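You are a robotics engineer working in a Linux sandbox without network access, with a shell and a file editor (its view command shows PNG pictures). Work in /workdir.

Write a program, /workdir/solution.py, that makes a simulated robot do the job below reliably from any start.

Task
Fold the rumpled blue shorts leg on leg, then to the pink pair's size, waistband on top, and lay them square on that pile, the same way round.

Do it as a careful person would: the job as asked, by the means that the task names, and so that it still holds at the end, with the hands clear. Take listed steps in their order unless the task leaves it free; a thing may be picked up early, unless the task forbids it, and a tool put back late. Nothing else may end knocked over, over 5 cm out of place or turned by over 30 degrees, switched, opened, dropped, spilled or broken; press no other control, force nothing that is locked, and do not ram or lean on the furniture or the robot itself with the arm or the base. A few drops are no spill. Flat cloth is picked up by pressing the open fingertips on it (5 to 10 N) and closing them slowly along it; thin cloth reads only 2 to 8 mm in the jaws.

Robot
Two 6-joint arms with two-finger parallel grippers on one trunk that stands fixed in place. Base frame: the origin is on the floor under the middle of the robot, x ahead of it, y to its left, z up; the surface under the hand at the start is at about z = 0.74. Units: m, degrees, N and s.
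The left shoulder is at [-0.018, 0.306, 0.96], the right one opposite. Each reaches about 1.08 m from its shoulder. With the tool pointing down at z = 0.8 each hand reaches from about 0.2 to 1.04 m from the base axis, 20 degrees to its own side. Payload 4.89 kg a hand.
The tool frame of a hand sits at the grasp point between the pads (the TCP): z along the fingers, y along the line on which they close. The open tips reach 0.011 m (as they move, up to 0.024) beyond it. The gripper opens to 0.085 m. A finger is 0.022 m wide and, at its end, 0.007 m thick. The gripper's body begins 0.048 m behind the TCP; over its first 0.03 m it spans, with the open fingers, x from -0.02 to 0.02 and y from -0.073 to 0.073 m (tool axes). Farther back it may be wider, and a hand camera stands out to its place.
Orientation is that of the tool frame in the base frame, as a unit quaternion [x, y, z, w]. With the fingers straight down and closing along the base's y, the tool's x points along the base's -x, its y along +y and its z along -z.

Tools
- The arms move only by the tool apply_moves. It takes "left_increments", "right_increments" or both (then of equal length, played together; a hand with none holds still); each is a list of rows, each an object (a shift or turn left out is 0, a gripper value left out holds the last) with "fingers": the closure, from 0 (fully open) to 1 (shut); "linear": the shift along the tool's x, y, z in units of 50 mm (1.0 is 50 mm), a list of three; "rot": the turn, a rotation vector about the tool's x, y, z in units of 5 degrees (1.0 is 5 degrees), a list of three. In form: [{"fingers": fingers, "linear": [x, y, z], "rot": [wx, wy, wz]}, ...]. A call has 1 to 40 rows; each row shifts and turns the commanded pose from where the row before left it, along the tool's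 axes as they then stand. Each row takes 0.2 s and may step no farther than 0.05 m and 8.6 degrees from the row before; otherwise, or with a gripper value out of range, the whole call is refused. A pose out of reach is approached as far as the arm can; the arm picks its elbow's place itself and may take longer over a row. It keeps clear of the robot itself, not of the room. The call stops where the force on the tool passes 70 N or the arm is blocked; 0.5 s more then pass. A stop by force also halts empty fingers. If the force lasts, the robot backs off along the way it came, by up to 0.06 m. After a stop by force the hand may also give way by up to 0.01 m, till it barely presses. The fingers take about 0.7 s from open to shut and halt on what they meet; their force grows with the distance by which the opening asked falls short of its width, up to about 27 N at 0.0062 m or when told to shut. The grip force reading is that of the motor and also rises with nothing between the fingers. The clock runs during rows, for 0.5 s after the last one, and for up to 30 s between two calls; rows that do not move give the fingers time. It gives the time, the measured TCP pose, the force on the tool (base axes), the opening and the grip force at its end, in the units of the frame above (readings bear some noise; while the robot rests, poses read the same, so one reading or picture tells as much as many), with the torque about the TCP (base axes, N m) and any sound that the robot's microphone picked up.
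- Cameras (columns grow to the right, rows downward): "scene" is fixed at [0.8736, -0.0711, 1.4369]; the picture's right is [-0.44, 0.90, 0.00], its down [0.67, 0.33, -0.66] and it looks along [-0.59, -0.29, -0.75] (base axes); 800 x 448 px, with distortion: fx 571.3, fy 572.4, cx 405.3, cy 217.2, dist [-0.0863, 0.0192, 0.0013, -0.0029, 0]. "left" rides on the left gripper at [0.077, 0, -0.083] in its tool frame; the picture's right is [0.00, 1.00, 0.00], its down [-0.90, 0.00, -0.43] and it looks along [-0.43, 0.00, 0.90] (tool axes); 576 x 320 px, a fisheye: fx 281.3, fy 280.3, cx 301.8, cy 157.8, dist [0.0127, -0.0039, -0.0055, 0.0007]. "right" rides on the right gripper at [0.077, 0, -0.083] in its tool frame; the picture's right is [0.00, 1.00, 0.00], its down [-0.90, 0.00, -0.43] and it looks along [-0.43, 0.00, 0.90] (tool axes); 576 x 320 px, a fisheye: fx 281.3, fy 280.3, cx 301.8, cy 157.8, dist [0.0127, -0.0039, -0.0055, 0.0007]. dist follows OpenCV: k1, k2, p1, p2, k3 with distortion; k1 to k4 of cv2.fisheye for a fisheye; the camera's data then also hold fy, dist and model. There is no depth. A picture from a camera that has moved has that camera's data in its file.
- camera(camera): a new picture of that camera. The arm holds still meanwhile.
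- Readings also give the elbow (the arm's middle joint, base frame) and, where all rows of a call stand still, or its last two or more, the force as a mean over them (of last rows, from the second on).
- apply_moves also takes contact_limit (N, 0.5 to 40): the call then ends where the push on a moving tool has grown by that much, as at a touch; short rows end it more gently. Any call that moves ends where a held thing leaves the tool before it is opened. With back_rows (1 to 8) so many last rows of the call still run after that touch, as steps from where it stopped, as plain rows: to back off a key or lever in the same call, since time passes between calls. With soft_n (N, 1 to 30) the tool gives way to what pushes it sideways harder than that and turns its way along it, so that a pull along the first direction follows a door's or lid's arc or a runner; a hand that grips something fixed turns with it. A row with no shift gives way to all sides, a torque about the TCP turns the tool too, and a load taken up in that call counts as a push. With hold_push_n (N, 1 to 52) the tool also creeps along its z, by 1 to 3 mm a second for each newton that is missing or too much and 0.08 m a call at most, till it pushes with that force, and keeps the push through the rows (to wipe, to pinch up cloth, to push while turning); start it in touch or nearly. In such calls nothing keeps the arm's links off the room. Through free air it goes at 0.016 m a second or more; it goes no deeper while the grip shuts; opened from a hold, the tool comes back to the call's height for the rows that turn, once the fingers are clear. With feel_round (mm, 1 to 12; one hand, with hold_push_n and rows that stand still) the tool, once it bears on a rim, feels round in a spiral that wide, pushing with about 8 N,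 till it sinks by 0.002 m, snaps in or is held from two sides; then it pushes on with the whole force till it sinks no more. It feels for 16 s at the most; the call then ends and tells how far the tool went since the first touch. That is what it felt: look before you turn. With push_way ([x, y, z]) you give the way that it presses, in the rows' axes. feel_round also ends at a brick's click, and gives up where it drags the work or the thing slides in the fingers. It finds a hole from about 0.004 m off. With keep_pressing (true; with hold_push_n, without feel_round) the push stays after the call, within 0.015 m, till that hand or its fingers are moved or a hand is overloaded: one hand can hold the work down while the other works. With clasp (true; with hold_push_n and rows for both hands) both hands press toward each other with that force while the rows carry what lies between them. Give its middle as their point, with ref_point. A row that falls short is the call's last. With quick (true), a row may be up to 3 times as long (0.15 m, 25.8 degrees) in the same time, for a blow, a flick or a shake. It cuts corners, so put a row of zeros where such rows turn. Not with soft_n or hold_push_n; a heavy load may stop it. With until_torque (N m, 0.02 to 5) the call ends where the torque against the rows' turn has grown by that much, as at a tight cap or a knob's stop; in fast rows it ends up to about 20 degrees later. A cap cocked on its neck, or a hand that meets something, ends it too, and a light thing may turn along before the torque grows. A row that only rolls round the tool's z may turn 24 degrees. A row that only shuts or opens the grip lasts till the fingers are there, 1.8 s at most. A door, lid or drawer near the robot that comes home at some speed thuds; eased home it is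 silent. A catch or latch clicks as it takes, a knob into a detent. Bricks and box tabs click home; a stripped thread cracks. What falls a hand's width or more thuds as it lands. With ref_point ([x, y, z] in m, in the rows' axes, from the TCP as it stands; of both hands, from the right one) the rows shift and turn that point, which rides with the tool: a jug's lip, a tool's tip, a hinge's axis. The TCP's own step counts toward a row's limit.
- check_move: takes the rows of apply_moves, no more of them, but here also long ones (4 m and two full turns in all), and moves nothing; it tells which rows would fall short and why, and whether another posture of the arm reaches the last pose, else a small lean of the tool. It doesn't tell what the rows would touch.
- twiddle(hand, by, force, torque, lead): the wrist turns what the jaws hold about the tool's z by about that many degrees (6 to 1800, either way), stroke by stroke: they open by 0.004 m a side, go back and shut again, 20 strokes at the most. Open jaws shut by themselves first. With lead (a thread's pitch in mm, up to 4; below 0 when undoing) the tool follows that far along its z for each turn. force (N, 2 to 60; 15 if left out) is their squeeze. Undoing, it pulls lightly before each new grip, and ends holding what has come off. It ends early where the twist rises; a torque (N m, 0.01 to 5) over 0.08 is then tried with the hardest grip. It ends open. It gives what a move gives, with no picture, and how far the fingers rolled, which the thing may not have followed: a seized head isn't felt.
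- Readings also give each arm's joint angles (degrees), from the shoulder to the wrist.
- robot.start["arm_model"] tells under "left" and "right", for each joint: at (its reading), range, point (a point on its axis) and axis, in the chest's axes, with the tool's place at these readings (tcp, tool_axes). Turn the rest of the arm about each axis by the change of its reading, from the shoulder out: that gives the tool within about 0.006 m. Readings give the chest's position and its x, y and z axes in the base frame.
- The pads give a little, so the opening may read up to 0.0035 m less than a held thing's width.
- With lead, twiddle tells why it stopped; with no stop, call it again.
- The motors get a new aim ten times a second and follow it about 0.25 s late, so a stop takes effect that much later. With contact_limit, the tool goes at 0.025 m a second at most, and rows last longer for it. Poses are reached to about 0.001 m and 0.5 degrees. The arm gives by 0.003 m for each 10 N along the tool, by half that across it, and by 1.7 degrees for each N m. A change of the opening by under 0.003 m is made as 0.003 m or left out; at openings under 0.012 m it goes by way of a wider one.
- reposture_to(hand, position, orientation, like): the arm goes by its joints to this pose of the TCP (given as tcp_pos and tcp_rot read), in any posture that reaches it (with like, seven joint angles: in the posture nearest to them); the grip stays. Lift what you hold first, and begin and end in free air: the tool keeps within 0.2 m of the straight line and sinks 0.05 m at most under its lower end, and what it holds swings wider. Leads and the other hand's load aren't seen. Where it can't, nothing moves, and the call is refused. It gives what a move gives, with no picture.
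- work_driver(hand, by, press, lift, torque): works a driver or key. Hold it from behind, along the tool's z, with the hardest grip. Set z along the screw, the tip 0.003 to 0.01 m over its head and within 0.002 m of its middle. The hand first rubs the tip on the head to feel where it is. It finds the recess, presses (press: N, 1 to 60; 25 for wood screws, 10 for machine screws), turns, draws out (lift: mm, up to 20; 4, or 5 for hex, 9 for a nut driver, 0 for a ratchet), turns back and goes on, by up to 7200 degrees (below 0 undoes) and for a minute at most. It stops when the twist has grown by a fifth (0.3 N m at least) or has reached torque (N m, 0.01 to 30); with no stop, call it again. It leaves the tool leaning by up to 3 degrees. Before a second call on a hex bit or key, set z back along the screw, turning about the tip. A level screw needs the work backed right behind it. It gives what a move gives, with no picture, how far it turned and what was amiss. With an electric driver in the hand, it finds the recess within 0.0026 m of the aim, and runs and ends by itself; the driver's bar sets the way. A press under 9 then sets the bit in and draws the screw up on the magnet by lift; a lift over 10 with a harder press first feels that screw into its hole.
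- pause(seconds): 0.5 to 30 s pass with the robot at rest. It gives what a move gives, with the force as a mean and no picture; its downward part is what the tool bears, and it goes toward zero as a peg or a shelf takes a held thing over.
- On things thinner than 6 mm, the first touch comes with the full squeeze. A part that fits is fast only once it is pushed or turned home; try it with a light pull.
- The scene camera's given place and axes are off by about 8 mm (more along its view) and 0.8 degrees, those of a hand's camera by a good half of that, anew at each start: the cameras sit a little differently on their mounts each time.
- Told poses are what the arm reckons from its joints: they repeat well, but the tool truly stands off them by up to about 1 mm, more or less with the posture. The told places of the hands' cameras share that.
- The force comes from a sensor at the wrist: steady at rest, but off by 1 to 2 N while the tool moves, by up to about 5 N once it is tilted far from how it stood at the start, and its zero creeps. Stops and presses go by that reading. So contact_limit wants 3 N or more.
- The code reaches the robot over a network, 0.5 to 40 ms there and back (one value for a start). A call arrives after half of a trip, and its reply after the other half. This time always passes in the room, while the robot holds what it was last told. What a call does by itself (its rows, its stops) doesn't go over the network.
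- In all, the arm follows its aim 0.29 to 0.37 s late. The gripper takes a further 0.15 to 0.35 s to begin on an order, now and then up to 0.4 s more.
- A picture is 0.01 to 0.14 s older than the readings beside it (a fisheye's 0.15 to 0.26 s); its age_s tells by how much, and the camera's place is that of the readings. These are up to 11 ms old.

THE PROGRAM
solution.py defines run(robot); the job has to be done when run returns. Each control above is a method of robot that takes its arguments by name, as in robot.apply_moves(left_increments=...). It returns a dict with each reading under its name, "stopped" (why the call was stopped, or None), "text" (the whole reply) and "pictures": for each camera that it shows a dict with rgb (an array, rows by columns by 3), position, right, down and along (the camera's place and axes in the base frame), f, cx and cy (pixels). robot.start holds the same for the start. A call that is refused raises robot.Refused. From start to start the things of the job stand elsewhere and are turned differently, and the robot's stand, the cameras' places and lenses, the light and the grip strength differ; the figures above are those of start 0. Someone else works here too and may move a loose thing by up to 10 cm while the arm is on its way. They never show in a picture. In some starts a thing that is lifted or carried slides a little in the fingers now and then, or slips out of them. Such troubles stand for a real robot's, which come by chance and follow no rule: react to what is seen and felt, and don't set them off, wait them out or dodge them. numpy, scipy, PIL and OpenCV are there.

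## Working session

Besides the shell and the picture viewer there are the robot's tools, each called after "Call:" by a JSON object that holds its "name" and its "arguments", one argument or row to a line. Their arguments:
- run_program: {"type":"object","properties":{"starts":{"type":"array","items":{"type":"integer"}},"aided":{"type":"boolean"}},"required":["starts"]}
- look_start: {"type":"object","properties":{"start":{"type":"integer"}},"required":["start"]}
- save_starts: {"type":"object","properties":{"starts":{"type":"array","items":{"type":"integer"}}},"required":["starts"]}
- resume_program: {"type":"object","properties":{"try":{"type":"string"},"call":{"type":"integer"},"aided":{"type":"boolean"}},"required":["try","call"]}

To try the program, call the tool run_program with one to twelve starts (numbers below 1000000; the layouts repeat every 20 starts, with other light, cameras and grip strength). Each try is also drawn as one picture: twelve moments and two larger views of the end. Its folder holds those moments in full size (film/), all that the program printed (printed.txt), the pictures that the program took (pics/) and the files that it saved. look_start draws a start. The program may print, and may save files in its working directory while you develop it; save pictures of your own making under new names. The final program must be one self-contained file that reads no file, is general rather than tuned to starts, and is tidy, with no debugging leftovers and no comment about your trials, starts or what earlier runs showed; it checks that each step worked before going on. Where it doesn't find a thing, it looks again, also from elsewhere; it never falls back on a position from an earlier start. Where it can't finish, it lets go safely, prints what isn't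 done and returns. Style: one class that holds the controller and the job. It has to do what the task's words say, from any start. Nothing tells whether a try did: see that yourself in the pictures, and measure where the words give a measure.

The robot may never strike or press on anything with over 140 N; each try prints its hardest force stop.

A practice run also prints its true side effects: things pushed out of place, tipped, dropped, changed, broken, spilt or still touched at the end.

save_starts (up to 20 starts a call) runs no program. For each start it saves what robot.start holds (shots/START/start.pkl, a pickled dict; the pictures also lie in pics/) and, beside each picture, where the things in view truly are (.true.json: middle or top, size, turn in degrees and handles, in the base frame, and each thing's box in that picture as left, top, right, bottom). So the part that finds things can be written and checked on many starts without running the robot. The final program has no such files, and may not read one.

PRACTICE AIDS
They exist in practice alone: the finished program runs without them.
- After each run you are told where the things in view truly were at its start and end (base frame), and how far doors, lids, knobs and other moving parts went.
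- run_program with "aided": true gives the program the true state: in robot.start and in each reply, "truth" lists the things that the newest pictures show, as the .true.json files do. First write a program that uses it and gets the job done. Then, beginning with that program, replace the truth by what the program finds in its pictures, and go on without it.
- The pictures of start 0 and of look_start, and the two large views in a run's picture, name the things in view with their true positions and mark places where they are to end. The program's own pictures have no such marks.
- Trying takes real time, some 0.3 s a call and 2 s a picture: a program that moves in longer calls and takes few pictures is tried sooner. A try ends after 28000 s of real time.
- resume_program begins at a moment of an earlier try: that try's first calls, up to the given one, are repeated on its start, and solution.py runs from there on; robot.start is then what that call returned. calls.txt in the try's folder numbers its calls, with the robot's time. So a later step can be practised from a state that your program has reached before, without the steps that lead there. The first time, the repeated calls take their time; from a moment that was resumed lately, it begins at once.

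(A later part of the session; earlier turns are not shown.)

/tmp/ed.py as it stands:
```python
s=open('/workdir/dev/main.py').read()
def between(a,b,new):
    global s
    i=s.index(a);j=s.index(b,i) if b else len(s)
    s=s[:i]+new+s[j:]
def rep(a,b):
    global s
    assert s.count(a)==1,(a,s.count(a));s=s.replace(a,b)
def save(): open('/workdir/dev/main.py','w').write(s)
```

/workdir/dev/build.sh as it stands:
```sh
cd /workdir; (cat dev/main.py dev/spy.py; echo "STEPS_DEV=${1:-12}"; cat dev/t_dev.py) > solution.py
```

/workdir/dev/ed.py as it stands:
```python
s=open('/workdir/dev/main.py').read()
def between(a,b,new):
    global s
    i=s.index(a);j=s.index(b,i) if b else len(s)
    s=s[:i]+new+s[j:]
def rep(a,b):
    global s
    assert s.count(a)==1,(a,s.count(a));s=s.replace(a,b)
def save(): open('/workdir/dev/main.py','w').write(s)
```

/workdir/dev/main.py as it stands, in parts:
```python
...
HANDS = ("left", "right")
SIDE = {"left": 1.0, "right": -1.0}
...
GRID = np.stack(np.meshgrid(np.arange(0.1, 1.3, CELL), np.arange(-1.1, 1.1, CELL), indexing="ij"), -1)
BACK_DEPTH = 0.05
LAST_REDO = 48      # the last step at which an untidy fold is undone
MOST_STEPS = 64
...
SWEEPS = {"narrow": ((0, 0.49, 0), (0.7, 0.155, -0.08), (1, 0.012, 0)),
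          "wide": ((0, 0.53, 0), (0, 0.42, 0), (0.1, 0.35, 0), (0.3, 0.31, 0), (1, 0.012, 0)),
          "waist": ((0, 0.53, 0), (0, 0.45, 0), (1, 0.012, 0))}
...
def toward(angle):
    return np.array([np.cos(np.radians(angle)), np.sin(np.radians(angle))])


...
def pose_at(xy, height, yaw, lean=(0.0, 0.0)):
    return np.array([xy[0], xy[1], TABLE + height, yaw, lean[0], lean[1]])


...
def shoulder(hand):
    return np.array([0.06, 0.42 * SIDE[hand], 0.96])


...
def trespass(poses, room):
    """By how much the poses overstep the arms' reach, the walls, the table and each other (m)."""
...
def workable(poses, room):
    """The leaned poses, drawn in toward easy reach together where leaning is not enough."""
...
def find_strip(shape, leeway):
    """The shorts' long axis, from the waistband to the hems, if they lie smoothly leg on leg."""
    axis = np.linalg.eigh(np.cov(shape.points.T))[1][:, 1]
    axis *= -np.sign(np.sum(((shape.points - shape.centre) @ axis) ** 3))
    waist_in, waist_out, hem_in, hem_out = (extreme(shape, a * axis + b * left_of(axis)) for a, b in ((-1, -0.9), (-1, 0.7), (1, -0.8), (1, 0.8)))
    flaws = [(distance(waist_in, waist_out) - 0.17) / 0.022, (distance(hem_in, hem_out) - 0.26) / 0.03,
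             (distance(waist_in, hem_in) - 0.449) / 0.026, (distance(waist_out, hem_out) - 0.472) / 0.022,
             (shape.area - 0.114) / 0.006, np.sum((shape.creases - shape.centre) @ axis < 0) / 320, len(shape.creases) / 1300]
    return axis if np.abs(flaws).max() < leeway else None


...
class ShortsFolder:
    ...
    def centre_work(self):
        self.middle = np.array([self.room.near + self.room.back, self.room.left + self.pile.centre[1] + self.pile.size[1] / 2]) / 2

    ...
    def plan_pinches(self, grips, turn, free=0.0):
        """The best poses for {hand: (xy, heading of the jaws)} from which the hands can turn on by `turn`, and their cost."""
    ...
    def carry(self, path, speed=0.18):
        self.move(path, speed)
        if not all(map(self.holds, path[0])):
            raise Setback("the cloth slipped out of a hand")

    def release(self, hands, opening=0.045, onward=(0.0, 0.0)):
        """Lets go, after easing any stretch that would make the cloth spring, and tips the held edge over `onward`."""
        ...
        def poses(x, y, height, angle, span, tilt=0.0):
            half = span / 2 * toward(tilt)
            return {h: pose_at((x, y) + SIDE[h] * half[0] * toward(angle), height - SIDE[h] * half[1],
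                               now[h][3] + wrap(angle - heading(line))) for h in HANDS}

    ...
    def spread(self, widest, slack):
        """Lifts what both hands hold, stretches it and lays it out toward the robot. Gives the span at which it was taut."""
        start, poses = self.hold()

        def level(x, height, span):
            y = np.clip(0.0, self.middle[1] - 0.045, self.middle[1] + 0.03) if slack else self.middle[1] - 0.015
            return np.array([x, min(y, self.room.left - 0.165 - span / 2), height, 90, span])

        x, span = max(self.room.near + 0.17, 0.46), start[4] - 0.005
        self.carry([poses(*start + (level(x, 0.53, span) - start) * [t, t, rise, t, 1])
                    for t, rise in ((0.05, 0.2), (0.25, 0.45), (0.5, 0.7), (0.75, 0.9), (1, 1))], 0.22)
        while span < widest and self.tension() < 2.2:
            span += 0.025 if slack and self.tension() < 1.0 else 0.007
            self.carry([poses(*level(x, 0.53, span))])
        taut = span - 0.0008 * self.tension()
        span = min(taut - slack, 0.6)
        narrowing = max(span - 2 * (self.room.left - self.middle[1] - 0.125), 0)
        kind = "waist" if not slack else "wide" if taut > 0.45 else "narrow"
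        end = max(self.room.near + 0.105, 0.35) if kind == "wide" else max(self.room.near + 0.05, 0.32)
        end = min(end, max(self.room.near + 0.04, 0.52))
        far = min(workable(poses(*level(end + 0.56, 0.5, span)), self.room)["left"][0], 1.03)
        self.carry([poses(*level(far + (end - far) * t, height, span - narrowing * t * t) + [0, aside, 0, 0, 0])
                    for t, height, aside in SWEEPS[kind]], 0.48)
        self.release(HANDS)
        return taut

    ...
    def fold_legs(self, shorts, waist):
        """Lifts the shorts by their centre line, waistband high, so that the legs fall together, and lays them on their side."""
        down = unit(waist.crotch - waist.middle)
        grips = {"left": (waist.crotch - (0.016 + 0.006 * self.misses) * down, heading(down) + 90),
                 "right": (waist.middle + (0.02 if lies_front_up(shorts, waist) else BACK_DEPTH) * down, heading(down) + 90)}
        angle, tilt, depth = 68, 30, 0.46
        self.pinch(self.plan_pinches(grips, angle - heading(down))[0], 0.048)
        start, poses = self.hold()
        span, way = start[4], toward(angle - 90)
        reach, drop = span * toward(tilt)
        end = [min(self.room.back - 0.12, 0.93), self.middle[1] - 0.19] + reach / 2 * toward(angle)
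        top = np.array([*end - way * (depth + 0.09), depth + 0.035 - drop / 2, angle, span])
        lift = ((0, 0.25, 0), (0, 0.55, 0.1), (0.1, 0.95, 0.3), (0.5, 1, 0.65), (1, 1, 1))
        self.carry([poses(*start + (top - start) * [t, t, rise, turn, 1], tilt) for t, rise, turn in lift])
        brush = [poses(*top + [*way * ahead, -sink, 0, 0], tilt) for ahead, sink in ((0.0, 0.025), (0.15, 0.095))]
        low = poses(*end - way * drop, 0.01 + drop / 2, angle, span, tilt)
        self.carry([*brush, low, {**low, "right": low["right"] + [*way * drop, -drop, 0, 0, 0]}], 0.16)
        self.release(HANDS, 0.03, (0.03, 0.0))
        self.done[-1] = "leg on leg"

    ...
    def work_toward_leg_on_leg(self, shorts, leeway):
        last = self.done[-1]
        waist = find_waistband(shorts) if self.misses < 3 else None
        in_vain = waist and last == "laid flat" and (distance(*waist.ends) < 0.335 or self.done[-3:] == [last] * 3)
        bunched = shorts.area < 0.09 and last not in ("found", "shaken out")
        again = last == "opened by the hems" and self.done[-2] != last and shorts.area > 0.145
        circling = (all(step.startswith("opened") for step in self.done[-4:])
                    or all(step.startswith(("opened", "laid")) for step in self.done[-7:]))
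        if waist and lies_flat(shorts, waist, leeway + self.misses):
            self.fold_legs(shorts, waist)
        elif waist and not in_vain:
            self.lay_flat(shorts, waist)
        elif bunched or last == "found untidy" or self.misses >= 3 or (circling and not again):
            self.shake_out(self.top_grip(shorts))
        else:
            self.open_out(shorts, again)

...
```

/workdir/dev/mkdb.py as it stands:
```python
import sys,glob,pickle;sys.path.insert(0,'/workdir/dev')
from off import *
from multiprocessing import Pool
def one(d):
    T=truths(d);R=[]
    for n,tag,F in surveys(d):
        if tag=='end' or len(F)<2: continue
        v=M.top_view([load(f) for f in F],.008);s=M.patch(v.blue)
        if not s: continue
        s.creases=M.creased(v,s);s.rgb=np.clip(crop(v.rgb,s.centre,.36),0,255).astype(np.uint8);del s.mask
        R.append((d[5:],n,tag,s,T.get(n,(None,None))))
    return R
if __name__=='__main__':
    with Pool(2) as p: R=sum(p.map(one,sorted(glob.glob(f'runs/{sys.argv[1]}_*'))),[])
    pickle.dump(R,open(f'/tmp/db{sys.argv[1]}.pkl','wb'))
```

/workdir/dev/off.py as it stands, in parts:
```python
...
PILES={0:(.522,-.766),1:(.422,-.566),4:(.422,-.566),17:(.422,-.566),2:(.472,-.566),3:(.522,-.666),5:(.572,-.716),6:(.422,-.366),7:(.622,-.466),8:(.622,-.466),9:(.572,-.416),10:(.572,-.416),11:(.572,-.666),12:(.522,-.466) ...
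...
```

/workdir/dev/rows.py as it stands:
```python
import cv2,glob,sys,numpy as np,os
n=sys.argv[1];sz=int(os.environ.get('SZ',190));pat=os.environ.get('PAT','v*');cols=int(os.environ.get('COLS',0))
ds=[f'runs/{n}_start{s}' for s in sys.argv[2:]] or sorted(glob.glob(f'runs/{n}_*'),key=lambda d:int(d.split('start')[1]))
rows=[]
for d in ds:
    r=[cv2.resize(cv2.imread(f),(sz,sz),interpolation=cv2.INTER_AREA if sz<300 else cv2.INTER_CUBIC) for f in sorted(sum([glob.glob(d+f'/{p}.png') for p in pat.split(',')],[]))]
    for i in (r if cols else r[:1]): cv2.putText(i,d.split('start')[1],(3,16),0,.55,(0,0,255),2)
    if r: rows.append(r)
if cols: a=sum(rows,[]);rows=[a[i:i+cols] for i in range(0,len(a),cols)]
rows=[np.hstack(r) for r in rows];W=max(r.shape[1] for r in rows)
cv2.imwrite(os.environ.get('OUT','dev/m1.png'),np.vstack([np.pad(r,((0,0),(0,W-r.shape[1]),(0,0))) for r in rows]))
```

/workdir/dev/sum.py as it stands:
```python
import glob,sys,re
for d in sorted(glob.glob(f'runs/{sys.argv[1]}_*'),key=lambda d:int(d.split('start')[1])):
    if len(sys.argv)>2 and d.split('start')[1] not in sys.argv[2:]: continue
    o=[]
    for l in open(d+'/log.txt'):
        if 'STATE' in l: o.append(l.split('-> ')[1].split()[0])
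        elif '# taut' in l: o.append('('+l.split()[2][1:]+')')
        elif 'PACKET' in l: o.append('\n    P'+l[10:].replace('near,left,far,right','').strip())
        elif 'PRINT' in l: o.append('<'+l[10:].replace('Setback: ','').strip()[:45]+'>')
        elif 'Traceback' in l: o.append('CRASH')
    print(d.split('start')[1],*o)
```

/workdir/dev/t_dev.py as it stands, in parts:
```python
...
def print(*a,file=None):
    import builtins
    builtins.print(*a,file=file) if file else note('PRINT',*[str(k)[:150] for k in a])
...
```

View /workdir/dev/m1.png

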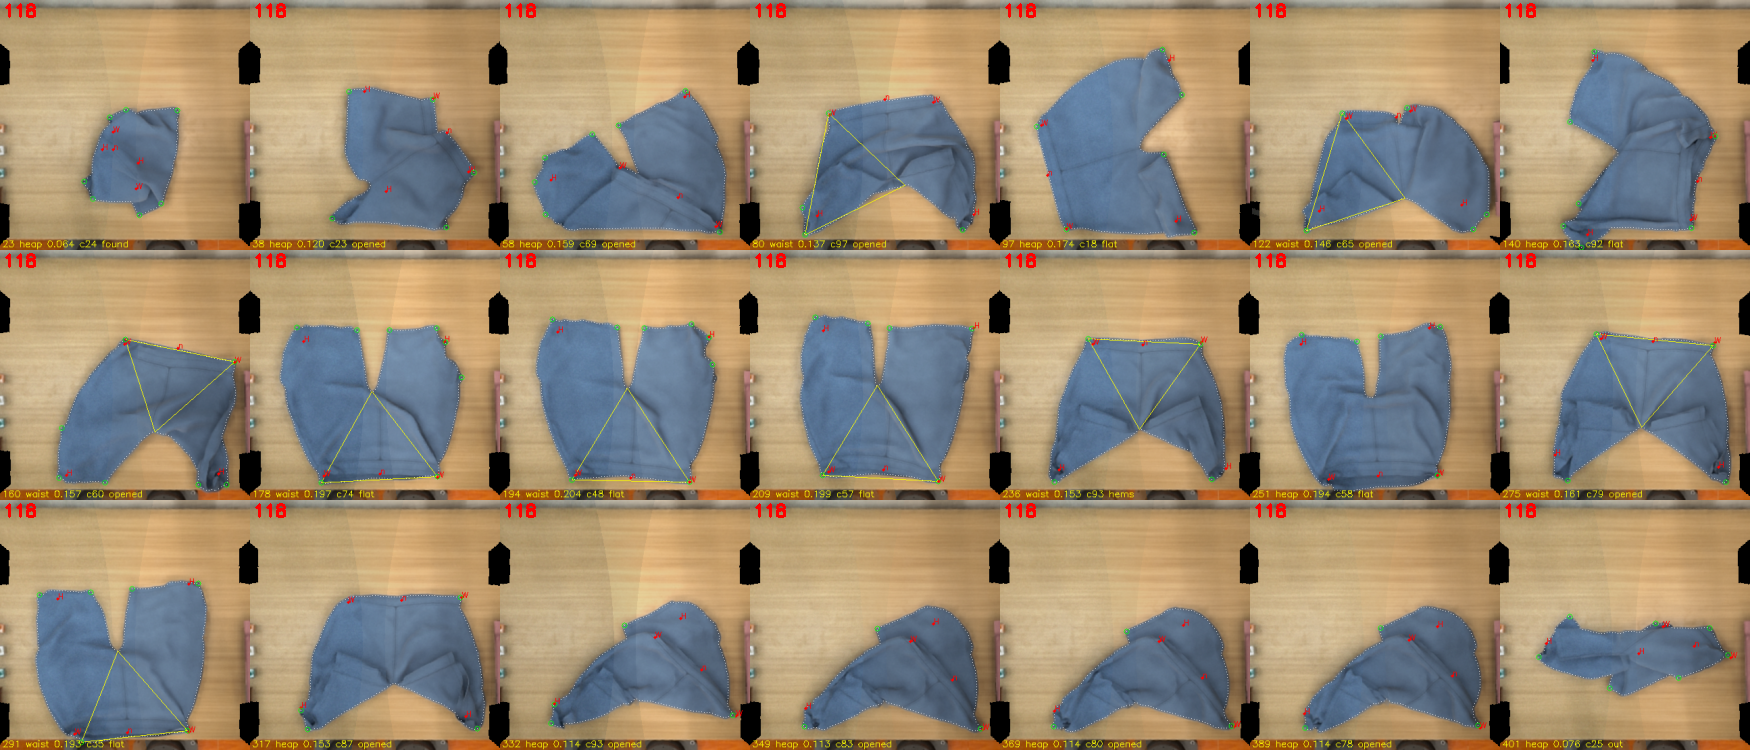

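```bash
cd /workdir && cat > /tmp/e.py <<'EOF'
exec(open('/workdir/dev/ed.py').read())
rep('BACK_DEPTH = 0.05\n','');rep('BACK_DEPTH','0.038')
rep('@ axis < 0) / 320','@ axis < 0) / 650')
rep('self.done[-3:] == [last] * 3','self.done[-2] == last')
rep('''        end = [min(self.room.back - 0.12, 0.93), self.middle[1] - 0.19] + reach / 2 * toward(angle)
''','''        in_reach = 0.105 + np.sqrt(1 - (shoulder("left")[1] - self.middle[1]) ** 2)
        end = [min(self.room.back - 0.12, in_reach, 0.93), self.middle[1] - 0.19] + reach / 2 * toward(angle)
''')
between('''        self.carry([poses(*level(far + (end - far) * t''','''        self.release(HANDS)
        return taut''','''        overshoot = max(0.53 - (far - end), 0.0) if kind == "wide" else 0.0
        sweep = [level(far + (end - overshoot - far) * t, max(height, overshoot), span - narrowing * t * t) + [0, aside, 0, 0, 0]
                 for t, height, aside in SWEEPS[kind]]
        if overshoot:
            sweep.append(level(end, 0.012, span - narrowing))
        self.carry([poses(*hold) for hold in sweep], 0.48)
''')
save()
EOF
python3 /tmp/e.py; python3 - <<'EOF'
import sys;sys.path.insert(0,'/workdir/dev')
from off import *
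from main import *
for k,P in sorted(PILES.items()):
    P=np.array(P);j=M.ShortsFolder(NS(start={}));j.room=r=NS(near=P[0]-.222,back=P[0]+.46,side=P[1]-.18,left=P[1]+.85);j.pile=NS(centre=P,size=np.array([.268,.302]),up=np.array([1,0.]),out=np.array([0,-1.]));j.centre_work()
    end=min(max(r.near+.105,.35),max(r.near+.04,.52));y=min(np.clip(0.0,j.middle[1]-.045,j.middle[1]+.03),r.left-.165-.29)
    far=min(workable({h:pose_at((end+.56,y+.29*SIDE[h]),.5,0) for h in HANDS},r)['left'][0],1.03)
    ex=min(r.back-.12,.105+np.sqrt(1-(.42-j.middle[1])**2),.93)
    o=[]
    for dx,dy in ((0,0),(.015,-.015)):
        g={'left':(np.array([ex-.042+dx,j.middle[1]+.016+dy]),88),'right':(np.array([ex-.265+dx,j.middle[1]+dy]),88)}
        p,c=j.plan_pinches(g,90);o.append((round(trespass(p,r).max(),3),p['left'][4].round()))
    print(k,np.round([end,far,far-end,ex],3),np.array(o).ravel())
EOF
```

```text
0 [0.405 0.943 0.538 0.833] [4.0e-03 3.2e+01 1.1e-02 3.2e+01]
1 [0.35  0.843 0.493 0.762] [0. 0. 0. 0.]
2 [0.355 0.892 0.537 0.812] [0. 0. 0. 0.]
3 [0.405 0.942 0.537 0.862] [0.0e+00 1.6e+01 1.0e-03 2.4e+01]
4 [0.35  0.843 0.493 0.762] [0. 0. 0. 0.]
5 [0.455 0.983 0.528 0.877] [5.0e-03 2.4e+01 1.0e-02 3.2e+01]
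6 [0.35  0.842 0.492 0.762] [0. 0. 0. 0.]
7 [0.505 1.03  0.525 0.93 ] [0. 0. 0. 8.]
8 [0.505 1.03  0.525 0.93 ] [0. 0. 0. 8.]
9 [0.455 0.992 0.537 0.912] [0. 0. 0. 0.]
10 [0.455 0.992 0.537 0.912] [0. 0. 0. 0.]
11 [0.455 0.992 0.537 0.912] [0.0e+00 2.4e+01 1.6e-02 3.2e+01]
12 [0.405 0.942 0.537 0.862] [0. 0. 0. 0.]
13 [0.355 0.892 0.537 0.812] [0. 0. 0. 0.]
14 [0.35  0.843 0.493 0.762] [0. 0. 0. 0.]
15 [0.405 0.942 0.537 0.862] [0. 0. 0. 0.]
16 [0.35  0.844 0.494 0.762] [0. 0. 0. 0.]
17 [0.35  0.843 0.493 0.762] [0. 0. 0. 0.]
18 [0.54 1.03 0.49 0.93] [0. 0. 0. 8.]
19 [0.355 0.893 0.538 0.812] [0. 8. 0. 8.]
```

```bash
cd /workdir && cat > /tmp/e.py <<'EOF'
exec(open('/workdir/dev/ed.py').read())
rep('in_reach = 0.105 +','in_reach = 0.085 +')
between('''        overshoot = max(0.53''','''        self.release(HANDS)
        return taut''','''        self.carry([poses(*level(far + (end - far) * t, height, span - narrowing * t * t) + [0, aside, 0, 0, 0])
                    for t, height, aside in SWEEPS[kind]], 0.48)
''')
save()
EOF
python3 /tmp/e.py; cp dev/main.py dev/main_037.py; sh dev/build.sh 30; python3 dev/fake.py 6 | tail -3
```

```text
   # PRINT Done: the blue shorts lie neatly folded on the pile.
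   # DONE ['sought', 'found', 'opened by the hems', 'laid flat', 'leg on leg', 'on the pile', 'neat'] t 120.60000000000001
```

Call:
{"name": "run_program", "arguments": {
  "starts": [60,61,62,63,65,66,67,69,71,72,78,98],
  "aided": true
}}

```text
start 60: the program ran to its end; ended at 1004 s after 468 calls; force stops 0; side effects: none; picture: runs/037_start60/film.png
truly, at the start (base frame, m): blue shorts middle [0.58, -0.301, 0.762], its own corners (two of the hem, then the upper outer ends) [[0.577, -0.32, 0.741], [0.613, -0.212, 0.741], [0.501, -0.314, 0.778], [0.668, -0.246, 0.741]], the middle of its top edge [0.614, -0.246, 0.741], 28% lying open; white miniature middle [0.569, 0.107, 0.768], turned -84.0 degrees; teal miniature middle [0.505, 0.107, 0.768], turned -86.0 degrees; orange miniature middle [0.633, 0.107, 0.768], turned -95.0 degrees; red miniature middle [0.569, 0.171, 0.768], turned -89.0 degrees; purple miniature middle [0.505, 0.171, 0.768], turned -91.0 degrees; blue miniature middle [0.633, 0.171, 0.768], turned -87.0 degrees; ribboned lid middle [0.402, 0.17, 0.769], turned 0.0 degrees; pink miniature middle [0.569, 0.235, 0.768], turned -94.0 degrees; yellow miniature middle [0.505, 0.235, 0.768], turned -96.0 degrees; green miniature middle [0.633, 0.235, 0.768], turned -92.0 degrees; folded pink shorts middle [0.522, -0.766, 0.764], turned -89.0 degrees; folded grey shorts middle [0.504, -0.781, 0.748], turned -91.0 degrees
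truly, at the end (base frame, m): blue shorts middle [0.609, -0.303, 0.748], its own corners (two of the hem, then the upper outer ends) [[0.403, -0.062, 0.767], [0.412, -0.567, 0.765], [0.822, -0.466, 0.743], [0.796, -0.158, 0.741]], the middle of its top edge [0.805, -0.332, 0.741], 63% lying open; teal miniature middle [0.505, 0.107, 0.768], turned -86.0 degrees; ribboned lid middle [0.402, 0.17, 0.769], turned 0.0 degrees; white miniature middle [0.569, 0.107, 0.768], turned -84.0 degrees; folded grey shorts middle [0.506, -0.761, 0.748], turned -90.0 degrees; folded pink shorts middle [0.524, -0.765, 0.764], turned -88.0 degrees; purple miniature middle [0.505, 0.171, 0.768], turned -91.0 degrees; orange miniature middle [0.633, 0.107, 0.768], turned -95.0 degrees; red miniature middle [0.569, 0.171, 0.768], turned -89.0 degrees; yellow miniature middle [0.505, 0.235, 0.768], turned -96.0 degrees; blue miniature middle [0.633, 0.171, 0.768], turned -87.0 degrees; pink miniature middle [0.569, 0.235, 0.768], turned -94.0 degrees; green miniature middle [0.633, 0.235, 0.768], turned -92.0 degrees

start 61: the program ran to its end; ended at 419 s after 189 calls; force stops 0; side effects: none; picture: runs/037_start61/film.png
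truly, at the start (base frame, m): blue shorts middle [0.495, -0.09, 0.762], its own corners (two of the hem, then the upper outer ends) [[0.492, -0.109, 0.741], [0.53, -0.002, 0.741], [0.416, -0.102, 0.778], [0.584, -0.036, 0.741]], the middle of its top edge [0.53, -0.036, 0.741], 28% lying open; orange miniature middle [0.533, 0.307, 0.768], turned -95.0 degrees; white miniature middle [0.469, 0.307, 0.768], turned -84.0 degrees; teal miniature middle [0.405, 0.307, 0.768], turned -86.0 degrees; blue miniature middle [0.533, 0.371, 0.768], turned -87.0 degrees; red miniature middle [0.469, 0.371, 0.768], turned -89.0 degrees; purple miniature middle [0.405, 0.371, 0.768], turned -91.0 degrees; folded pink shorts middle [0.422, -0.566, 0.764], turned -89.0 degrees; green miniature middle [0.533, 0.435, 0.768], turned -92.0 degrees; folded grey shorts middle [0.404, -0.58, 0.748], turned -91.0 degrees; pink miniature middle [0.469, 0.435, 0.768], turned -94.0 degrees; ribboned lid middle [0.302, 0.37, 0.769], turned 0.0 degrees; yellow miniature middle [0.405, 0.435, 0.768], turned -96.0 degrees
truly, at the end (base frame, m): blue shorts middle [0.404, -0.547, 0.784], its own corners (two of the hem, then the upper outer ends) [[0.497, -0.687, 0.777], [0.468, -0.723, 0.786], [0.553, -0.593, 0.798], [0.536, -0.573, 0.773]], the middle of its top edge [0.558, -0.434, 0.776], 31% lying open; folded pink shorts middle [0.422, -0.566, 0.764], turned -89.0 degrees; red miniature middle [0.469, 0.371, 0.768], turned -89.0 degrees; folded grey shorts middle [0.404, -0.58, 0.748], turned -91.0 degrees; pink miniature middle [0.469, 0.435, 0.768], turned -94.0 degrees; purple miniature middle [0.405, 0.371, 0.768], turned -91.0 degrees; yellow miniature middle [0.405, 0.435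, 0.768], turned -96.0 degrees; blue miniature middle [0.533, 0.371, 0.768], turned -87.0 degrees; white miniature middle [0.469, 0.307, 0.768], turned -84.0 degrees; green miniature middle [0.533, 0.435, 0.768], turned -92.0 degrees; teal miniature middle [0.405, 0.307, 0.768], turned -86.0 degrees; ribboned lid middle [0.302, 0.37, 0.769], turned 0.0 degrees; orange miniature middle [0.533, 0.307, 0.768], turned -95.0 degrees

start 62: the program ran to its end; ended at 180 s after 87 calls; force stops 0; side effects: none; picture: runs/037_start62/film.png
truly, at the start (base frame, m): blue shorts middle [0.498, -0.071, 0.762], its own corners (two of the hem, then the upper outer ends) [[0.49, -0.09, 0.741], [0.55, 0.008, 0.741], [0.418, -0.067, 0.778], [0.595, -0.037, 0.741]], the middle of its top edge [0.542, -0.026, 0.741], 28% lying open; folded pink shorts middle [0.472, -0.566, 0.764], turned -89.0 degrees; folded grey shorts middle [0.454, -0.581, 0.748], turned -91.0 degrees; orange miniature middle [0.583, 0.307, 0.768], turned -95.0 degrees; white miniature middle [0.519, 0.307, 0.768], turned -84.0 degrees; teal miniature middle [0.455, 0.307, 0.768], turned -86.0 degrees
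truly, at the end (base frame, m): blue shorts middle [0.451, -0.54, 0.783], its own corners (two of the hem, then the upper outer ends) [[0.525, -0.669, 0.795], [0.508, -0.711, 0.781], [0.593, -0.586, 0.814], [0.603, -0.578, 0.778]], the middle of its top edge [0.603, -0.421, 0.787], 30% lying open; folded pink shorts middle [0.472, -0.566, 0.764], turned -89.0 degrees; folded grey shorts middle [0.454, -0.581, 0.748], turned -91.0 degrees; purple miniature middle [0.455, 0.371, 0.768], turned -91.0 degrees; ribboned lid middle [0.352, 0.37, 0.769], turned 0.0 degrees; yellow miniature middle [0.455, 0.435, 0.768], turned -96.0 degrees; red miniature middle [0.519, 0.371, 0.768], turned -89.0 degrees; pink miniature middle [0.519, 0.435, 0.768], turned -94.0 degrees; teal miniature middle [0.455, 0.307, 0.768], turned -86.0 degrees; white miniature middle [0.519, 0.307, 0.768], turned -84.0 degrees; blue miniature middle [0.583, 0.371, 0.768], turned -87.0 degrees; green miniature middle [0.583, 0.435, 0.768], turned -92.0 degrees; orange miniature middle [0.583, 0.307, 0.768], turned -95.0 degrees

start 63: the program ran to its end; ended at 245 s after 118 calls; force stops 0; side effects: none; picture: runs/037_start63/film.png
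truly, at the start (base frame, m): blue shorts middle [0.509, -0.177, 0.762], its own corners (two of the hem, then the upper outer ends) [[0.503, -0.196, 0.741], [0.553, -0.093, 0.741], [0.429, -0.18, 0.778], [0.603, -0.134, 0.741]], the middle of its top edge [0.549, -0.127, 0.741], 28% lying open; folded pink shorts middle [0.522, -0.666, 0.764], turned -89.0 degrees; orange miniature middle [0.633, 0.207, 0.768], turned -95.0 degrees; white miniature middle [0.569, 0.207, 0.768], turned -84.0 degrees; teal miniature middle [0.505, 0.207, 0.768], turned -86.0 degrees; folded grey shorts middle [0.504, -0.68, 0.748], turned -91.0 degrees; blue miniature middle [0.633, 0.271, 0.768], turned -87.0 degrees; red miniature middle [0.569, 0.271, 0.768], turned -89.0 degrees; purple miniature middle [0.505, 0.271, 0.768], turned -91.0 degrees; ribboned lid middle [0.402, 0.27, 0.769], turned 0.0 degrees; green miniature middle [0.633, 0.335, 0.768], turned -92.0 degrees; pink miniature middle [0.569, 0.335, 0.768], turned -94.0 degrees
truly, at the end (base frame, m): blue shorts middle [0.504, -0.651, 0.783], its own corners (two of the hem, then the upper outer ends) [[0.54, -0.806, 0.802], [0.537, -0.813, 0.773], [0.648, -0.709, 0.798], [0.665, -0.668, 0.777]], the middle of its top edge [0.661, -0.536, 0.793], 31% lying open; folded pink shorts middle [0.522, -0.664, 0.764], turned -90.0 degrees; ribboned lid middle [0.402, 0.27, 0.769], turned 0.0 degrees; folded grey shorts middle [0.505, -0.666, 0.748], turned -92.0 degrees; purple miniature middle [0.505, 0.271, 0.768], turned -91.0 degrees; yellow miniature middle [0.505, 0.335, 0.768], turned -96.0 degrees; teal miniature middle [0.505, 0.207, 0.768], turned -86.0 degrees; red miniature middle [0.569, 0.271, 0.768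], turned -89.0 degrees; pink miniature middle [0.569, 0.335, 0.768], turned -94.0 degrees; white miniature middle [0.569, 0.207, 0.768], turned -84.0 degrees; blue miniature middle [0.633, 0.271, 0.768], turned -87.0 degrees; green miniature middle [0.633, 0.335, 0.768], turned -92.0 degrees

start 65: the program ran to its end; ended at 932 s after 424 calls; force stops 0; side effects: none; picture: runs/037_start65/film.png
truly, at the start (base frame, m): blue shorts middle [0.63, -0.298, 0.762], its own corners (two of the hem, then the upper outer ends) [[0.623, -0.317, 0.741], [0.678, -0.217, 0.741], [0.55, -0.298, 0.778], [0.726, -0.259, 0.741]], the middle of its top edge [0.672, -0.25, 0.741], 28% lying open; folded pink shorts middle [0.572, -0.716, 0.764], turned -89.0 degrees; folded grey shorts middle [0.554, -0.731, 0.748], turned -91.0 degrees; teal miniature middle [0.555, 0.157, 0.768], turned -86.0 degrees; ribboned lid middle [0.452, 0.22, 0.769], turned 0.0 degrees; white miniature middle [0.619, 0.157, 0.768], turned -84.0 degrees; purple miniature middle [0.555, 0.221, 0.768], turned -91.0 degrees; orange miniature middle [0.683, 0.157, 0.768], turned -95.0 degrees; red miniature middle [0.619, 0.221, 0.768], turned -89.0 degrees
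truly, at the end (base frame, m): blue shorts middle [0.636, -0.209, 0.75], its own corners (two of the hem, then the upper outer ends) [[0.478, -0.438, 0.743], [0.485, 0.03, 0.741], [0.858, -0.106, 0.756], [0.847, -0.297, 0.753]], the middle of its top edge [0.82, -0.26, 0.767], 71% lying open; teal miniature middle [0.555, 0.157, 0.768], turned -86.0 degrees; ribboned lid middle [0.452, 0.22, 0.769], turned 0.0 degrees; white miniature middle [0.614, 0.162, 0.768], turned -84.0 degrees; folded grey shorts middle [0.555, -0.708, 0.748], turned -90.0 degrees; purple miniature middle [0.555, 0.221, 0.768], turned -91.0 degrees; folded pink shorts middle [0.571, -0.715, 0.764], turned -88.0 degrees; red miniature middle [0.619, 0.221, 0.768], turned -89.0 degrees; orange miniature middle [0.691, 0.152, 0.768], turned -95.0 degrees; yellow miniature middle [0.555, 0.285, 0.768], turned -96.0 degrees; blue miniature middle [0.683, 0.221, 0.768], turned -87.0 degrees; pink miniature middle [0.619, 0.285, 0.768], turned -94.0 degrees; green miniature middle [0.683, 0.285, 0.768], turned -92.0 degrees

start 66: the program ran to its end; ended at 179 s after 85 calls; force stops 0; side effects: none; picture: runs/037_start66/film.png
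truly, at the start (base frame, m): blue shorts middle [0.515, 0.039, 0.762], its own corners (two of the hem, then the upper outer ends) [[0.511, 0.02, 0.741], [0.554, 0.125, 0.741], [0.436, 0.031, 0.778], [0.606, 0.088, 0.741]], the middle of its top edge [0.552, 0.091, 0.741], 28% lying open; white miniature middle [0.469, 0.507, 0.768], turned -84.0 degrees; orange miniature middle [0.533, 0.507, 0.768], turned -95.0 degrees; teal miniature middle [0.405, 0.507, 0.768], turned -86.0 degrees
truly, at the end (base frame, m): blue shorts middle [0.403, -0.347, 0.783], its own corners (two of the hem, then the upper outer ends) [[0.473, -0.486, 0.799], [0.459, -0.519, 0.783], [0.541, -0.4, 0.802], [0.555, -0.379, 0.78]], the middle of its top edge [0.553, -0.225, 0.797], 30% lying open; folded pink shorts middle [0.422, -0.366, 0.764], turned -89.0 degrees; red miniature middle [0.469, 0.571, 0.768], turned -89.0 degrees; pink miniature middle [0.469, 0.635, 0.768], turned -94.0 degrees; folded grey shorts middle [0.404, -0.381, 0.748], turned -91.0 degrees; purple miniature middle [0.405, 0.571, 0.768], turned -91.0 degrees; yellow miniature middle [0.405, 0.635, 0.768], turned -96.0 degrees; blue miniature middle [0.533, 0.571, 0.768], turned -87.0 degrees; white miniature middle [0.469, 0.507, 0.768], turned -84.0 degrees; green miniature middle [0.533, 0.635, 0.768], turned -92.0 degrees; teal miniature middle [0.405, 0.507, 0.768], turned -86.0 degrees; ribboned lid middle [0.302, 0.57, 0.769], turned 0.0 degrees; orange miniature middle [0.533, 0.507, 0.768], turned -95.0 degrees

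start 67: the program ran to its end; ended at 264 s after 126 calls; force stops 0; side effects: none; picture: runs/037_start67/film.png
truly, at the start (base frame, m): blue shorts middle [0.664, 0.021, 0.762], its own corners (two of the hem, then the upper outer ends) [[0.653, 0.005, 0.741], [0.731, 0.088, 0.741], [0.587, 0.042, 0.778], [0.767, 0.034, 0.741]], the middle of its top edge [0.717, 0.056, 0.741], 28% lying open; white miniature middle [0.669, 0.407, 0.768], turned -84.0 degrees; orange miniature middle [0.733, 0.407, 0.768], turned -95.0 degrees; folded pink shorts middle [0.622, -0.466, 0.764], turned -89.0 degrees; teal miniature middle [0.605, 0.407, 0.768], turned -86.0 degrees; red miniature middle [0.669, 0.471, 0.768], turned -89.0 degrees; blue miniature middle [0.733, 0.471, 0.768], turned -87.0 degrees; folded grey shorts middle [0.604, -0.481, 0.748], turned -91.0 degrees; purple miniature middle [0.605, 0.471, 0.768], turned -91.0 degrees; pink miniature middle [0.669, 0.535, 0.768], turned -94.0 degrees; green miniature middle [0.733, 0.535, 0.768], turned -92.0 degrees; yellow miniature middle [0.605, 0.535, 0.768], turned -96.0 degrees; ribboned lid middle [0.502, 0.47, 0.769], turned 0.0 degrees
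truly, at the end (base frame, m): blue shorts middle [0.606, -0.444, 0.783], its own corners (two of the hem, then the upper outer ends) [[0.675, -0.613, 0.787], [0.648, -0.608, 0.781], [0.731, -0.489, 0.814], [0.759, -0.472, 0.775]], the middle of its top edge [0.753, -0.326, 0.791], 30% lying open; folded pink shorts middle [0.622, -0.466, 0.764], turned -89.0 degrees; ribboned lid middle [0.502, 0.47, 0.769], turned 0.0 degrees; folded grey shorts middle [0.604, -0.481, 0.748], turned -91.0 degrees; purple miniature middle [0.605, 0.471, 0.768], turned -91.0 degrees; yellow miniature middle [0.605, 0.535, 0.768], turned -96.0 degrees; teal miniature middle [0.605, 0.407, 0.768], turned -86.0 degrees

start 69: the program ran to its end; ended at 264 s after 127 calls; force stops 0; side effects: none; picture: runs/037_start69/film.png
truly, at the start (base frame, m): blue shorts middle [0.622, 0.051, 0.762], its own corners (two of the hem, then the upper outer ends) [[0.622, 0.031, 0.741], [0.645, 0.142, 0.741], [0.546, 0.028, 0.778], [0.703, 0.115, 0.741]], the middle of its top edge [0.649, 0.108, 0.741], 28% lying open; folded pink shorts middle [0.572, -0.416, 0.764], turned -89.0 degrees; folded grey shorts middle [0.554, -0.431, 0.748], turned -91.0 degrees; white miniature middle [0.619, 0.457, 0.768], turned -84.0 degrees; orange miniature middle [0.683, 0.457, 0.768], turned -95.0 degrees; teal miniature middle [0.555, 0.457, 0.768], turned -86.0 degrees; red miniature middle [0.619, 0.521, 0.768], turned -89.0 degrees; blue miniature middle [0.683, 0.521, 0.768], turned -87.0 degrees; purple miniature middle [0.555, 0.521, 0.768], turned -91.0 degrees; ribboned lid middle [0.452, 0.52, 0.769], turned 0.0 degrees
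truly, at the end (base frame, m): blue shorts middle [0.554, -0.395, 0.784], its own corners (two of the hem, then the upper outer ends) [[0.601, -0.51, 0.815], [0.575, -0.543, 0.774], [0.692, -0.448, 0.801], [0.714, -0.411, 0.767]], the middle of its top edge [0.705, -0.27, 0.792], 30% lying open; folded pink shorts middle [0.572, -0.416, 0.764], turned -89.0 degrees; ribboned lid middle [0.452, 0.52, 0.769], turned 0.0 degrees; folded grey shorts middle [0.554, -0.431, 0.748], turned -91.0 degrees; purple miniature middle [0.555, 0.521, 0.768], turned -91.0 degrees; yellow miniature middle [0.555, 0.585, 0.768], turned -96.0 degrees; teal miniature middle [0.555, 0.457, 0.768], turned -86.0 degrees; red miniature middle [0.619, 0.521, 0.768], turned -89.0 degrees; pink miniature middle [0.619, 0.585, 0.768], turned -94.0 degrees; white miniature middle [0.619, 0.457, 0.768], turned -84.0 degrees

start 71: the program ran to its end; ended at 586 s after 276 calls; force stops 0; side effects: none; picture: runs/037_start71/film.png
truly, at the start (base frame, m): blue shorts middle [0.576, -0.175, 0.762], its own corners (two of the hem, then the upper outer ends) [[0.568, -0.193, 0.741], [0.632, -0.099, 0.741], [0.497, -0.167, 0.778], [0.676, -0.146, 0.741]], the middle of its top edge [0.624, -0.132, 0.741], 28% lying open; teal miniature middle [0.555, 0.207, 0.768], turned -86.0 degrees; white miniature middle [0.619, 0.207, 0.768], turned -84.0 degrees; orange miniature middle [0.683, 0.207, 0.768], turned -95.0 degrees; folded pink shorts middle [0.572, -0.666, 0.764], turned -89.0 degrees; purple miniature middle [0.555, 0.271, 0.768], turned -91.0 degrees; red miniature middle [0.619, 0.271, 0.768], turned -89.0 degrees; ribboned lid middle [0.452, 0.27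, 0.769], turned 0.0 degrees; folded grey shorts middle [0.554, -0.68, 0.748], turned -91.0 degrees; blue miniature middle [0.683, 0.271, 0.768], turned -87.0 degrees; yellow miniature middle [0.555, 0.335, 0.768], turned -96.0 degrees; pink miniature middle [0.619, 0.335, 0.768], turned -94.0 degrees; green miniature middle [0.683, 0.335, 0.768], turned -92.0 degrees
truly, at the end (base frame, m): blue shorts middle [0.555, -0.652, 0.783], its own corners (two of the hem, then the upper outer ends) [[0.591, -0.82, 0.772], [0.636, -0.808, 0.786], [0.708, -0.692, 0.78], [0.683, -0.694, 0.804]], the middle of its top edge [0.691, -0.524, 0.811], 30% lying open; folded pink shorts middle [0.574, -0.665, 0.764], turned -90.0 degrees; ribboned lid middle [0.452, 0.27, 0.769], turned 0.0 degrees; folded grey shorts middle [0.556, -0.663, 0.748], turned -91.0 degrees; purple miniature middle [0.555, 0.271, 0.768], turned -91.0 degrees; yellow miniature middle [0.555, 0.335, 0.768], turned -96.0 degrees; teal miniature middle [0.555, 0.207, 0.768], turned -86.0 degrees; red miniature middle [0.619, 0.271, 0.768], turned -89.0 degrees; pink miniature middle [0.619, 0.335, 0.768], turned -94.0 degrees; white miniature middle [0.619, 0.207, 0.768], turned -84.0 degrees

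start 72: the program ran to its end; ended at 203 s after 97 calls; force stops 0; side effects: none; picture: runs/037_start72/film.png
truly, at the start (base frame, m): blue shorts middle [0.546, 0.003, 0.762], its own corners (two of the hem, then the upper outer ends) [[0.544, -0.017, 0.741], [0.574, 0.093, 0.741], [0.469, -0.016, 0.778], [0.63, 0.063, 0.741]], the middle of its top edge [0.576, 0.059, 0.741], 28% lying open; folded pink shorts middle [0.522, -0.466, 0.764], turned -89.0 degrees; white miniature middle [0.569, 0.407, 0.768], turned -84.0 degrees; orange miniature middle [0.633, 0.407, 0.768], turned -95.0 degrees; teal miniature middle [0.505, 0.407, 0.768], turned -86.0 degrees; folded grey shorts middle [0.504, -0.481, 0.748], turned -91.0 degrees; red miniature middle [0.569, 0.471, 0.768], turned -89.0 degrees; blue miniature middle [0.633, 0.471, 0.768], turned -87.0 degrees; purple miniature middle [0.505, 0.471, 0.768], turned -91.0 degrees; ribboned lid middle [0.402, 0.47, 0.769], turned 0.0 degrees; pink miniature middle [0.569, 0.535, 0.768], turned -94.0 degrees; green miniature middle [0.633, 0.535, 0.768], turned -92.0 degrees; yellow miniature middle [0.505, 0.535, 0.768], turned -96.0 degrees
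truly, at the end (base frame, m): blue shorts middle [0.505, -0.453, 0.783], its own corners (two of the hem, then the upper outer ends) [[0.578, -0.59, 0.793], [0.564, -0.627, 0.778], [0.65, -0.503, 0.806], [0.658, -0.485, 0.773]], the middle of its top edge [0.66, -0.342, 0.788], 31% lying open; folded pink shorts middle [0.522, -0.466, 0.764], turned -89.0 degrees; ribboned lid middle [0.402, 0.47, 0.769], turned 0.0 degrees; folded grey shorts middle [0.504, -0.481, 0.748], turned -91.0 degrees; purple miniature middle [0.505, 0.471, 0.768], turned -91.0 degrees; yellow miniature middle [0.505, 0.535, 0.768], turned -96.0 degrees; teal miniature middle [0.505, 0.407, 0.768], turned -86.0 degrees; red miniature middle [0.569, 0.471, 0.768], turned -89.0 degrees; pink miniature middle [0.569, 0.535, 0.768], turned -94.0 degrees; white miniature middle [0.569, 0.407, 0.768], turned -84.0 degrees; blue miniature middle [0.633, 0.471, 0.768], turned -87.0 degrees; green miniature middle [0.633, 0.535, 0.768], turned -92.0 degrees

start 78: the program ran to its end; ended at 1225 s after 594 calls; force stops 0; side effects: none; picture: runs/037_start78/film.png
truly, at the start (base frame, m): blue shorts middle [0.738, 0.023, 0.762], its own corners (two of the hem, then the upper outer ends) [[0.735, 0.004, 0.741], [0.773, 0.111, 0.741], [0.659, 0.011, 0.778], [0.827, 0.077, 0.741]], the middle of its top edge [0.773, 0.077, 0.741], 28% lying open; folded pink shorts middle [0.722, -0.466, 0.764], turned -89.0 degrees; folded grey shorts middle [0.704, -0.481, 0.748], turned -91.0 degrees; ribboned lid middle [0.602, 0.47, 0.769], turned 0.0 degrees; teal miniature middle [0.705, 0.407, 0.768], turned -86.0 degrees; white miniature middle [0.769, 0.407, 0.768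], turned -84.0 degrees; purple miniature middle [0.705, 0.471, 0.768], turned -91.0 degrees
truly, at the end (base frame, m): blue shorts middle [0.654, -0.012, 0.752], its own corners (two of the hem, then the upper outer ends) [[0.64, -0.26, 0.779], [0.856, 0.082, 0.761], [0.532, 0.2, 0.764], [0.678, 0.062, 0.746]], the middle of its top edge [0.593, 0.084, 0.741], 50% lying open; teal miniature middle [0.705, 0.407, 0.768], turned -86.0 degrees; ribboned lid middle [0.602, 0.47, 0.769], turned 0.0 degrees; folded pink shorts middle [0.722, -0.466, 0.764], turned -89.0 degrees; white miniature middle [0.769, 0.407, 0.768], turned -84.0 degrees; folded grey shorts middle [0.704, -0.481, 0.748], turned -91.0 degrees; purple miniature middle [0.705, 0.471, 0.768], turned -91.0 degrees; red miniature middle [0.769, 0.471, 0.768], turned -89.0 degrees; orange miniature middle [0.833, 0.407, 0.768], turned -95.0 degrees; yellow miniature middle [0.705, 0.535, 0.768], turned -96.0 degrees; blue miniature middle [0.833, 0.471, 0.768], turned -87.0 degrees; pink miniature middle [0.769, 0.535, 0.768], turned -94.0 degrees

start 98: the program ran to its end; ended at 1268 s after 640 calls; force stops 0; side effects: none; picture: runs/037_start98/film.png
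truly, at the start (base frame, m): blue shorts middle [0.738, 0.023, 0.762], its own corners (two of the hem, then the upper outer ends) [[0.735, 0.004, 0.741], [0.773, 0.111, 0.741], [0.659, 0.011, 0.778], [0.827, 0.077, 0.741]], the middle of its top edge [0.773, 0.077, 0.741], 28% lying open; folded pink shorts middle [0.722, -0.466, 0.764], turned -89.0 degrees; folded grey shorts middle [0.704, -0.481, 0.748], turned -91.0 degrees; teal miniature middle [0.705, 0.407, 0.768], turned -86.0 degrees; ribboned lid middle [0.602, 0.47, 0.769], turned 0.0 degrees; white miniature middle [0.769, 0.407, 0.768], turned -84.0 degrees
truly, at the end (base frame, m): blue shorts middle [0.748, -0.022, 0.749], its own corners (two of the hem, then the upper outer ends) [[0.531, -0.254, 0.758], [0.543, 0.237, 0.742], [0.936, 0.159, 0.741], [0.923, -0.153, 0.748]], the middle of its top edge [0.971, -0.011, 0.742], 67% lying open; teal miniature middle [0.705, 0.407, 0.768], turned -86.0 degrees; ribboned lid middle [0.602, 0.47, 0.769], turned 0.0 degrees; folded pink shorts middle [0.722, -0.466, 0.764], turned -89.0 degrees; white miniature middle [0.769, 0.407, 0.768], turned -84.0 degrees; purple miniature middle [0.705, 0.471, 0.768], turned -91.0 degrees; folded grey shorts middle [0.704, -0.481, 0.748], turned -91.0 degrees; red miniature middle [0.769, 0.471, 0.768], turned -89.0 degrees; orange miniature middle [0.833, 0.407, 0.768], turned -95.0 degrees; yellow miniature middle [0.705, 0.535, 0.768], turned -96.0 degrees; blue miniature middle [0.833, 0.471, 0.768], turned -87.0 degrees; pink miniature middle [0.769, 0.535, 0.768], turned -94.0 degrees; green miniature middle [0.833, 0.535, 0.768], turned -92.0 degrees
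```

```bash
cd /workdir; python3 dev/sum.py 037; python3 dev/mkdb.py 037; python3 dev/pk.py 037; SZ=280 PAT='v*end' COLS=7 python3 dev/rows.py 037
```

```text
60 heap (.322) waist (.326) waist (.308) waist (.659) waist (.324) flat strip badstrip heap <a pinch caught too little cloth> heap heap (.396) heap (.331) heap (.615) heap (.625) waist (.293) waist (.605) heap (.603) heap heap (.595) heap (.615) waist (.325) flat strip badstrip heap heap (.530) heap (.642) <Not done: the blue shorts do not lie neatly f>
61 heap (.318) waist (.300) waist (.567) waist (.306) waist (.303) waist (.659) waist (.310) waist (.303) flat strip 
    P0.77  [ 2.  0.  6. 12.] size [0.274 0.314] apart 0.0043 creases 25 t 418.9 <Done: the blue shorts lie neatly folded on th>
62 heap (.322) waist (.338) flat strip 
    P0.40  [ 6.  0. -2.  8.] size [0.274 0.312] apart 0.0047 creases 26 t 179.7 <Done: the blue shorts lie neatly folded on th>
63 heap (.313) waist (.323) waist (.312) flat strip strip 
    P0.47  [ 4. -2.  2.  8.] size [0.276 0.308] apart 0.0050 creases 19 t 232.1 
    P0.60  [ 6. -8.  4. 12.] size [0.28  0.306] apart 0.0072 creases 17 t 245.1 <Done: the blue shorts lie neatly folded on th>
65 heap (.311) waist (.331) waist (.308) flat strip badstrip heap heap (.546) heap <a hand fell short of its goal> heap <a hand fell short of its goal> <While letting go: stopped in row 3 (left hand> heap (.507) heap (.524) waist (.310) waist (.314) flat strip badstrip heap heap (.466) heap (.592) waist (.314) flat badstrip heap <stopped in row 22 (left hand): the held thing> heap heap (.418) heap (.509) <Not done: the blue shorts do not lie neatly f>
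66 heap (.323) waist (.331) flat strip 
    P0.50  [ 4.  0. -2. 14.] size [0.272 0.318] apart 0.0049 creases 34 t 179.4 <Done: the blue shorts lie neatly folded on th>
67 heap (.317) waist (.287) waist (.656) waist (.341) flat strip 
    P0.52  [ 4. -0.  2.  2.] size [0.274 0.304] apart 0.0026 creases 46 t 264.4 <Done: the blue shorts lie neatly folded on th>
69 heap (.316) waist (.283) waist (.625) waist (.330) flat strip 
    P0.55  [4. 4. 4. 2.] size [0.276 0.31 ] apart 0.0045 creases 40 t 263.7 <Done: the blue shorts lie neatly folded on th>
71 heap (.318) waist (.297) waist (.582) waist (.329) flat strip strip 
    P1.00  [-0. -0. 18. -2.] size [0.286 0.302] apart 0.0054 creases 43 t 277.2 heap (.475) heap (.587) heap (.646) waist (.326) flat strip strip 
    P0.61  [ 6. -0.  2.  8.] size [0.278 0.308] apart 0.0070 creases 29 t 572.8 
    P0.74  [ 4. -5.  2. 13.] size [0.276 0.308] apart 0.0089 creases 32 t 586.1 <Done: the blue shorts lie neatly folded on th>
72 heap (.307) waist (.325) waist (.317) flat strip 
    P0.60  [ 2. -8.  4. 14.] size [0.274 0.308] apart 0.0072 creases 29 t 203.0 <Done: the blue shorts lie neatly folded on th>
78 heap (.316) waist (.278) waist (.547) waist (.275) heap (.539) waist (.262) waist (.526) waist (.274) heap heap (.530) heap (.531) waist (.267) waist (.518) waist (.273) heap (.520) waist (.276) heap heap (.537) heap (.527) heap (.610) heap (.576) heap heap (.579) heap (.443) heap (.478) heap (.203) heap heap (.403) heap (.411) <Not done: the blue shorts do not lie neatly f>
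98 heap (.309) heap (.470) heap (.544) waist (.271) waist (.575) waist (.272) waist <stopped in row 16 (left hand): the held thing> heap (.535) waist (.259) heap (.472) heap (.384) waist (.300) waist (.601) heap (.580) heap heap (.587) heap (.578) heap (.580) heap (.579) heap heap (.602) heap (.582) heap (.557) heap (.538) heap heap (.583) heap (.555) heap (.588) heap (.582) <Not done: the blue shorts do not lie neatly f>
                  left near/mid/far | far left/mid/right | near l/m/r | right near/mid/far | hem | ripple | top  WW  HH
037_61    189 0.77  -8  -4   0 |   4   0  -4 |  -0  -0  -0 |  -0   8  12 | -60 | 0.025 | 0.809 [ 17. -20.] [29. 36.]
037_62     87 0.40  -2  -6  -4 |  -4  -6  -6 |   4  -0   4 |  -8  -0   8 | -76 | 0.013 | 0.815 [-10.  -8.] [17. 42.]
037_63    111 0.47  -6  -6  -4 |   0   0   2 |  -0  -2  -0 |  -6   4   2 | -94 | 0.015 | 0.806 [-17. -42.] [2. 7.]
037_66     85 0.50  -6  -8  -2 |  -6  -6  -8 |  -2  -0   2 |  -0  10  14 | -74 | 0.016 | 0.812 [-14. -21.] [14. 33.]
037_67    126 0.52   0  -2  -2 |  -4  -4   2 |  -4   2  -0 | -14  -6   2 | -70 | 0.013 | 0.814 [-28. -17.] [27. -5.]
037_69    127 0.55   0   0  -2 |   2  -2   4 |   2   2  -0 |  -6   2 -10 | -90 | 0.017 | 0.828 [-22. -37.] [26. 33.]
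037_71    135 1.00   0  -4  -8 |  18   8   2 |  -8  -6  -2 | -14  -6  -2 | -54 | 0.022 | 0.809 [-24. -30.] [31. 28.]
037_71    269 0.61   0 -14  -6 |  -6  -6   0 |  -0   6  -0 |  -0   8   6 | -66 | 0.019 | 0.814 [25.  1.] [-44. -12.]
037_72     97 0.60 -10 -16 -12 |   4   0  -2 |   2  -2  -2 |   8  14  14 | -74 | 0.015 | 0.813 [ -8. -18.] [14. 37.]
```

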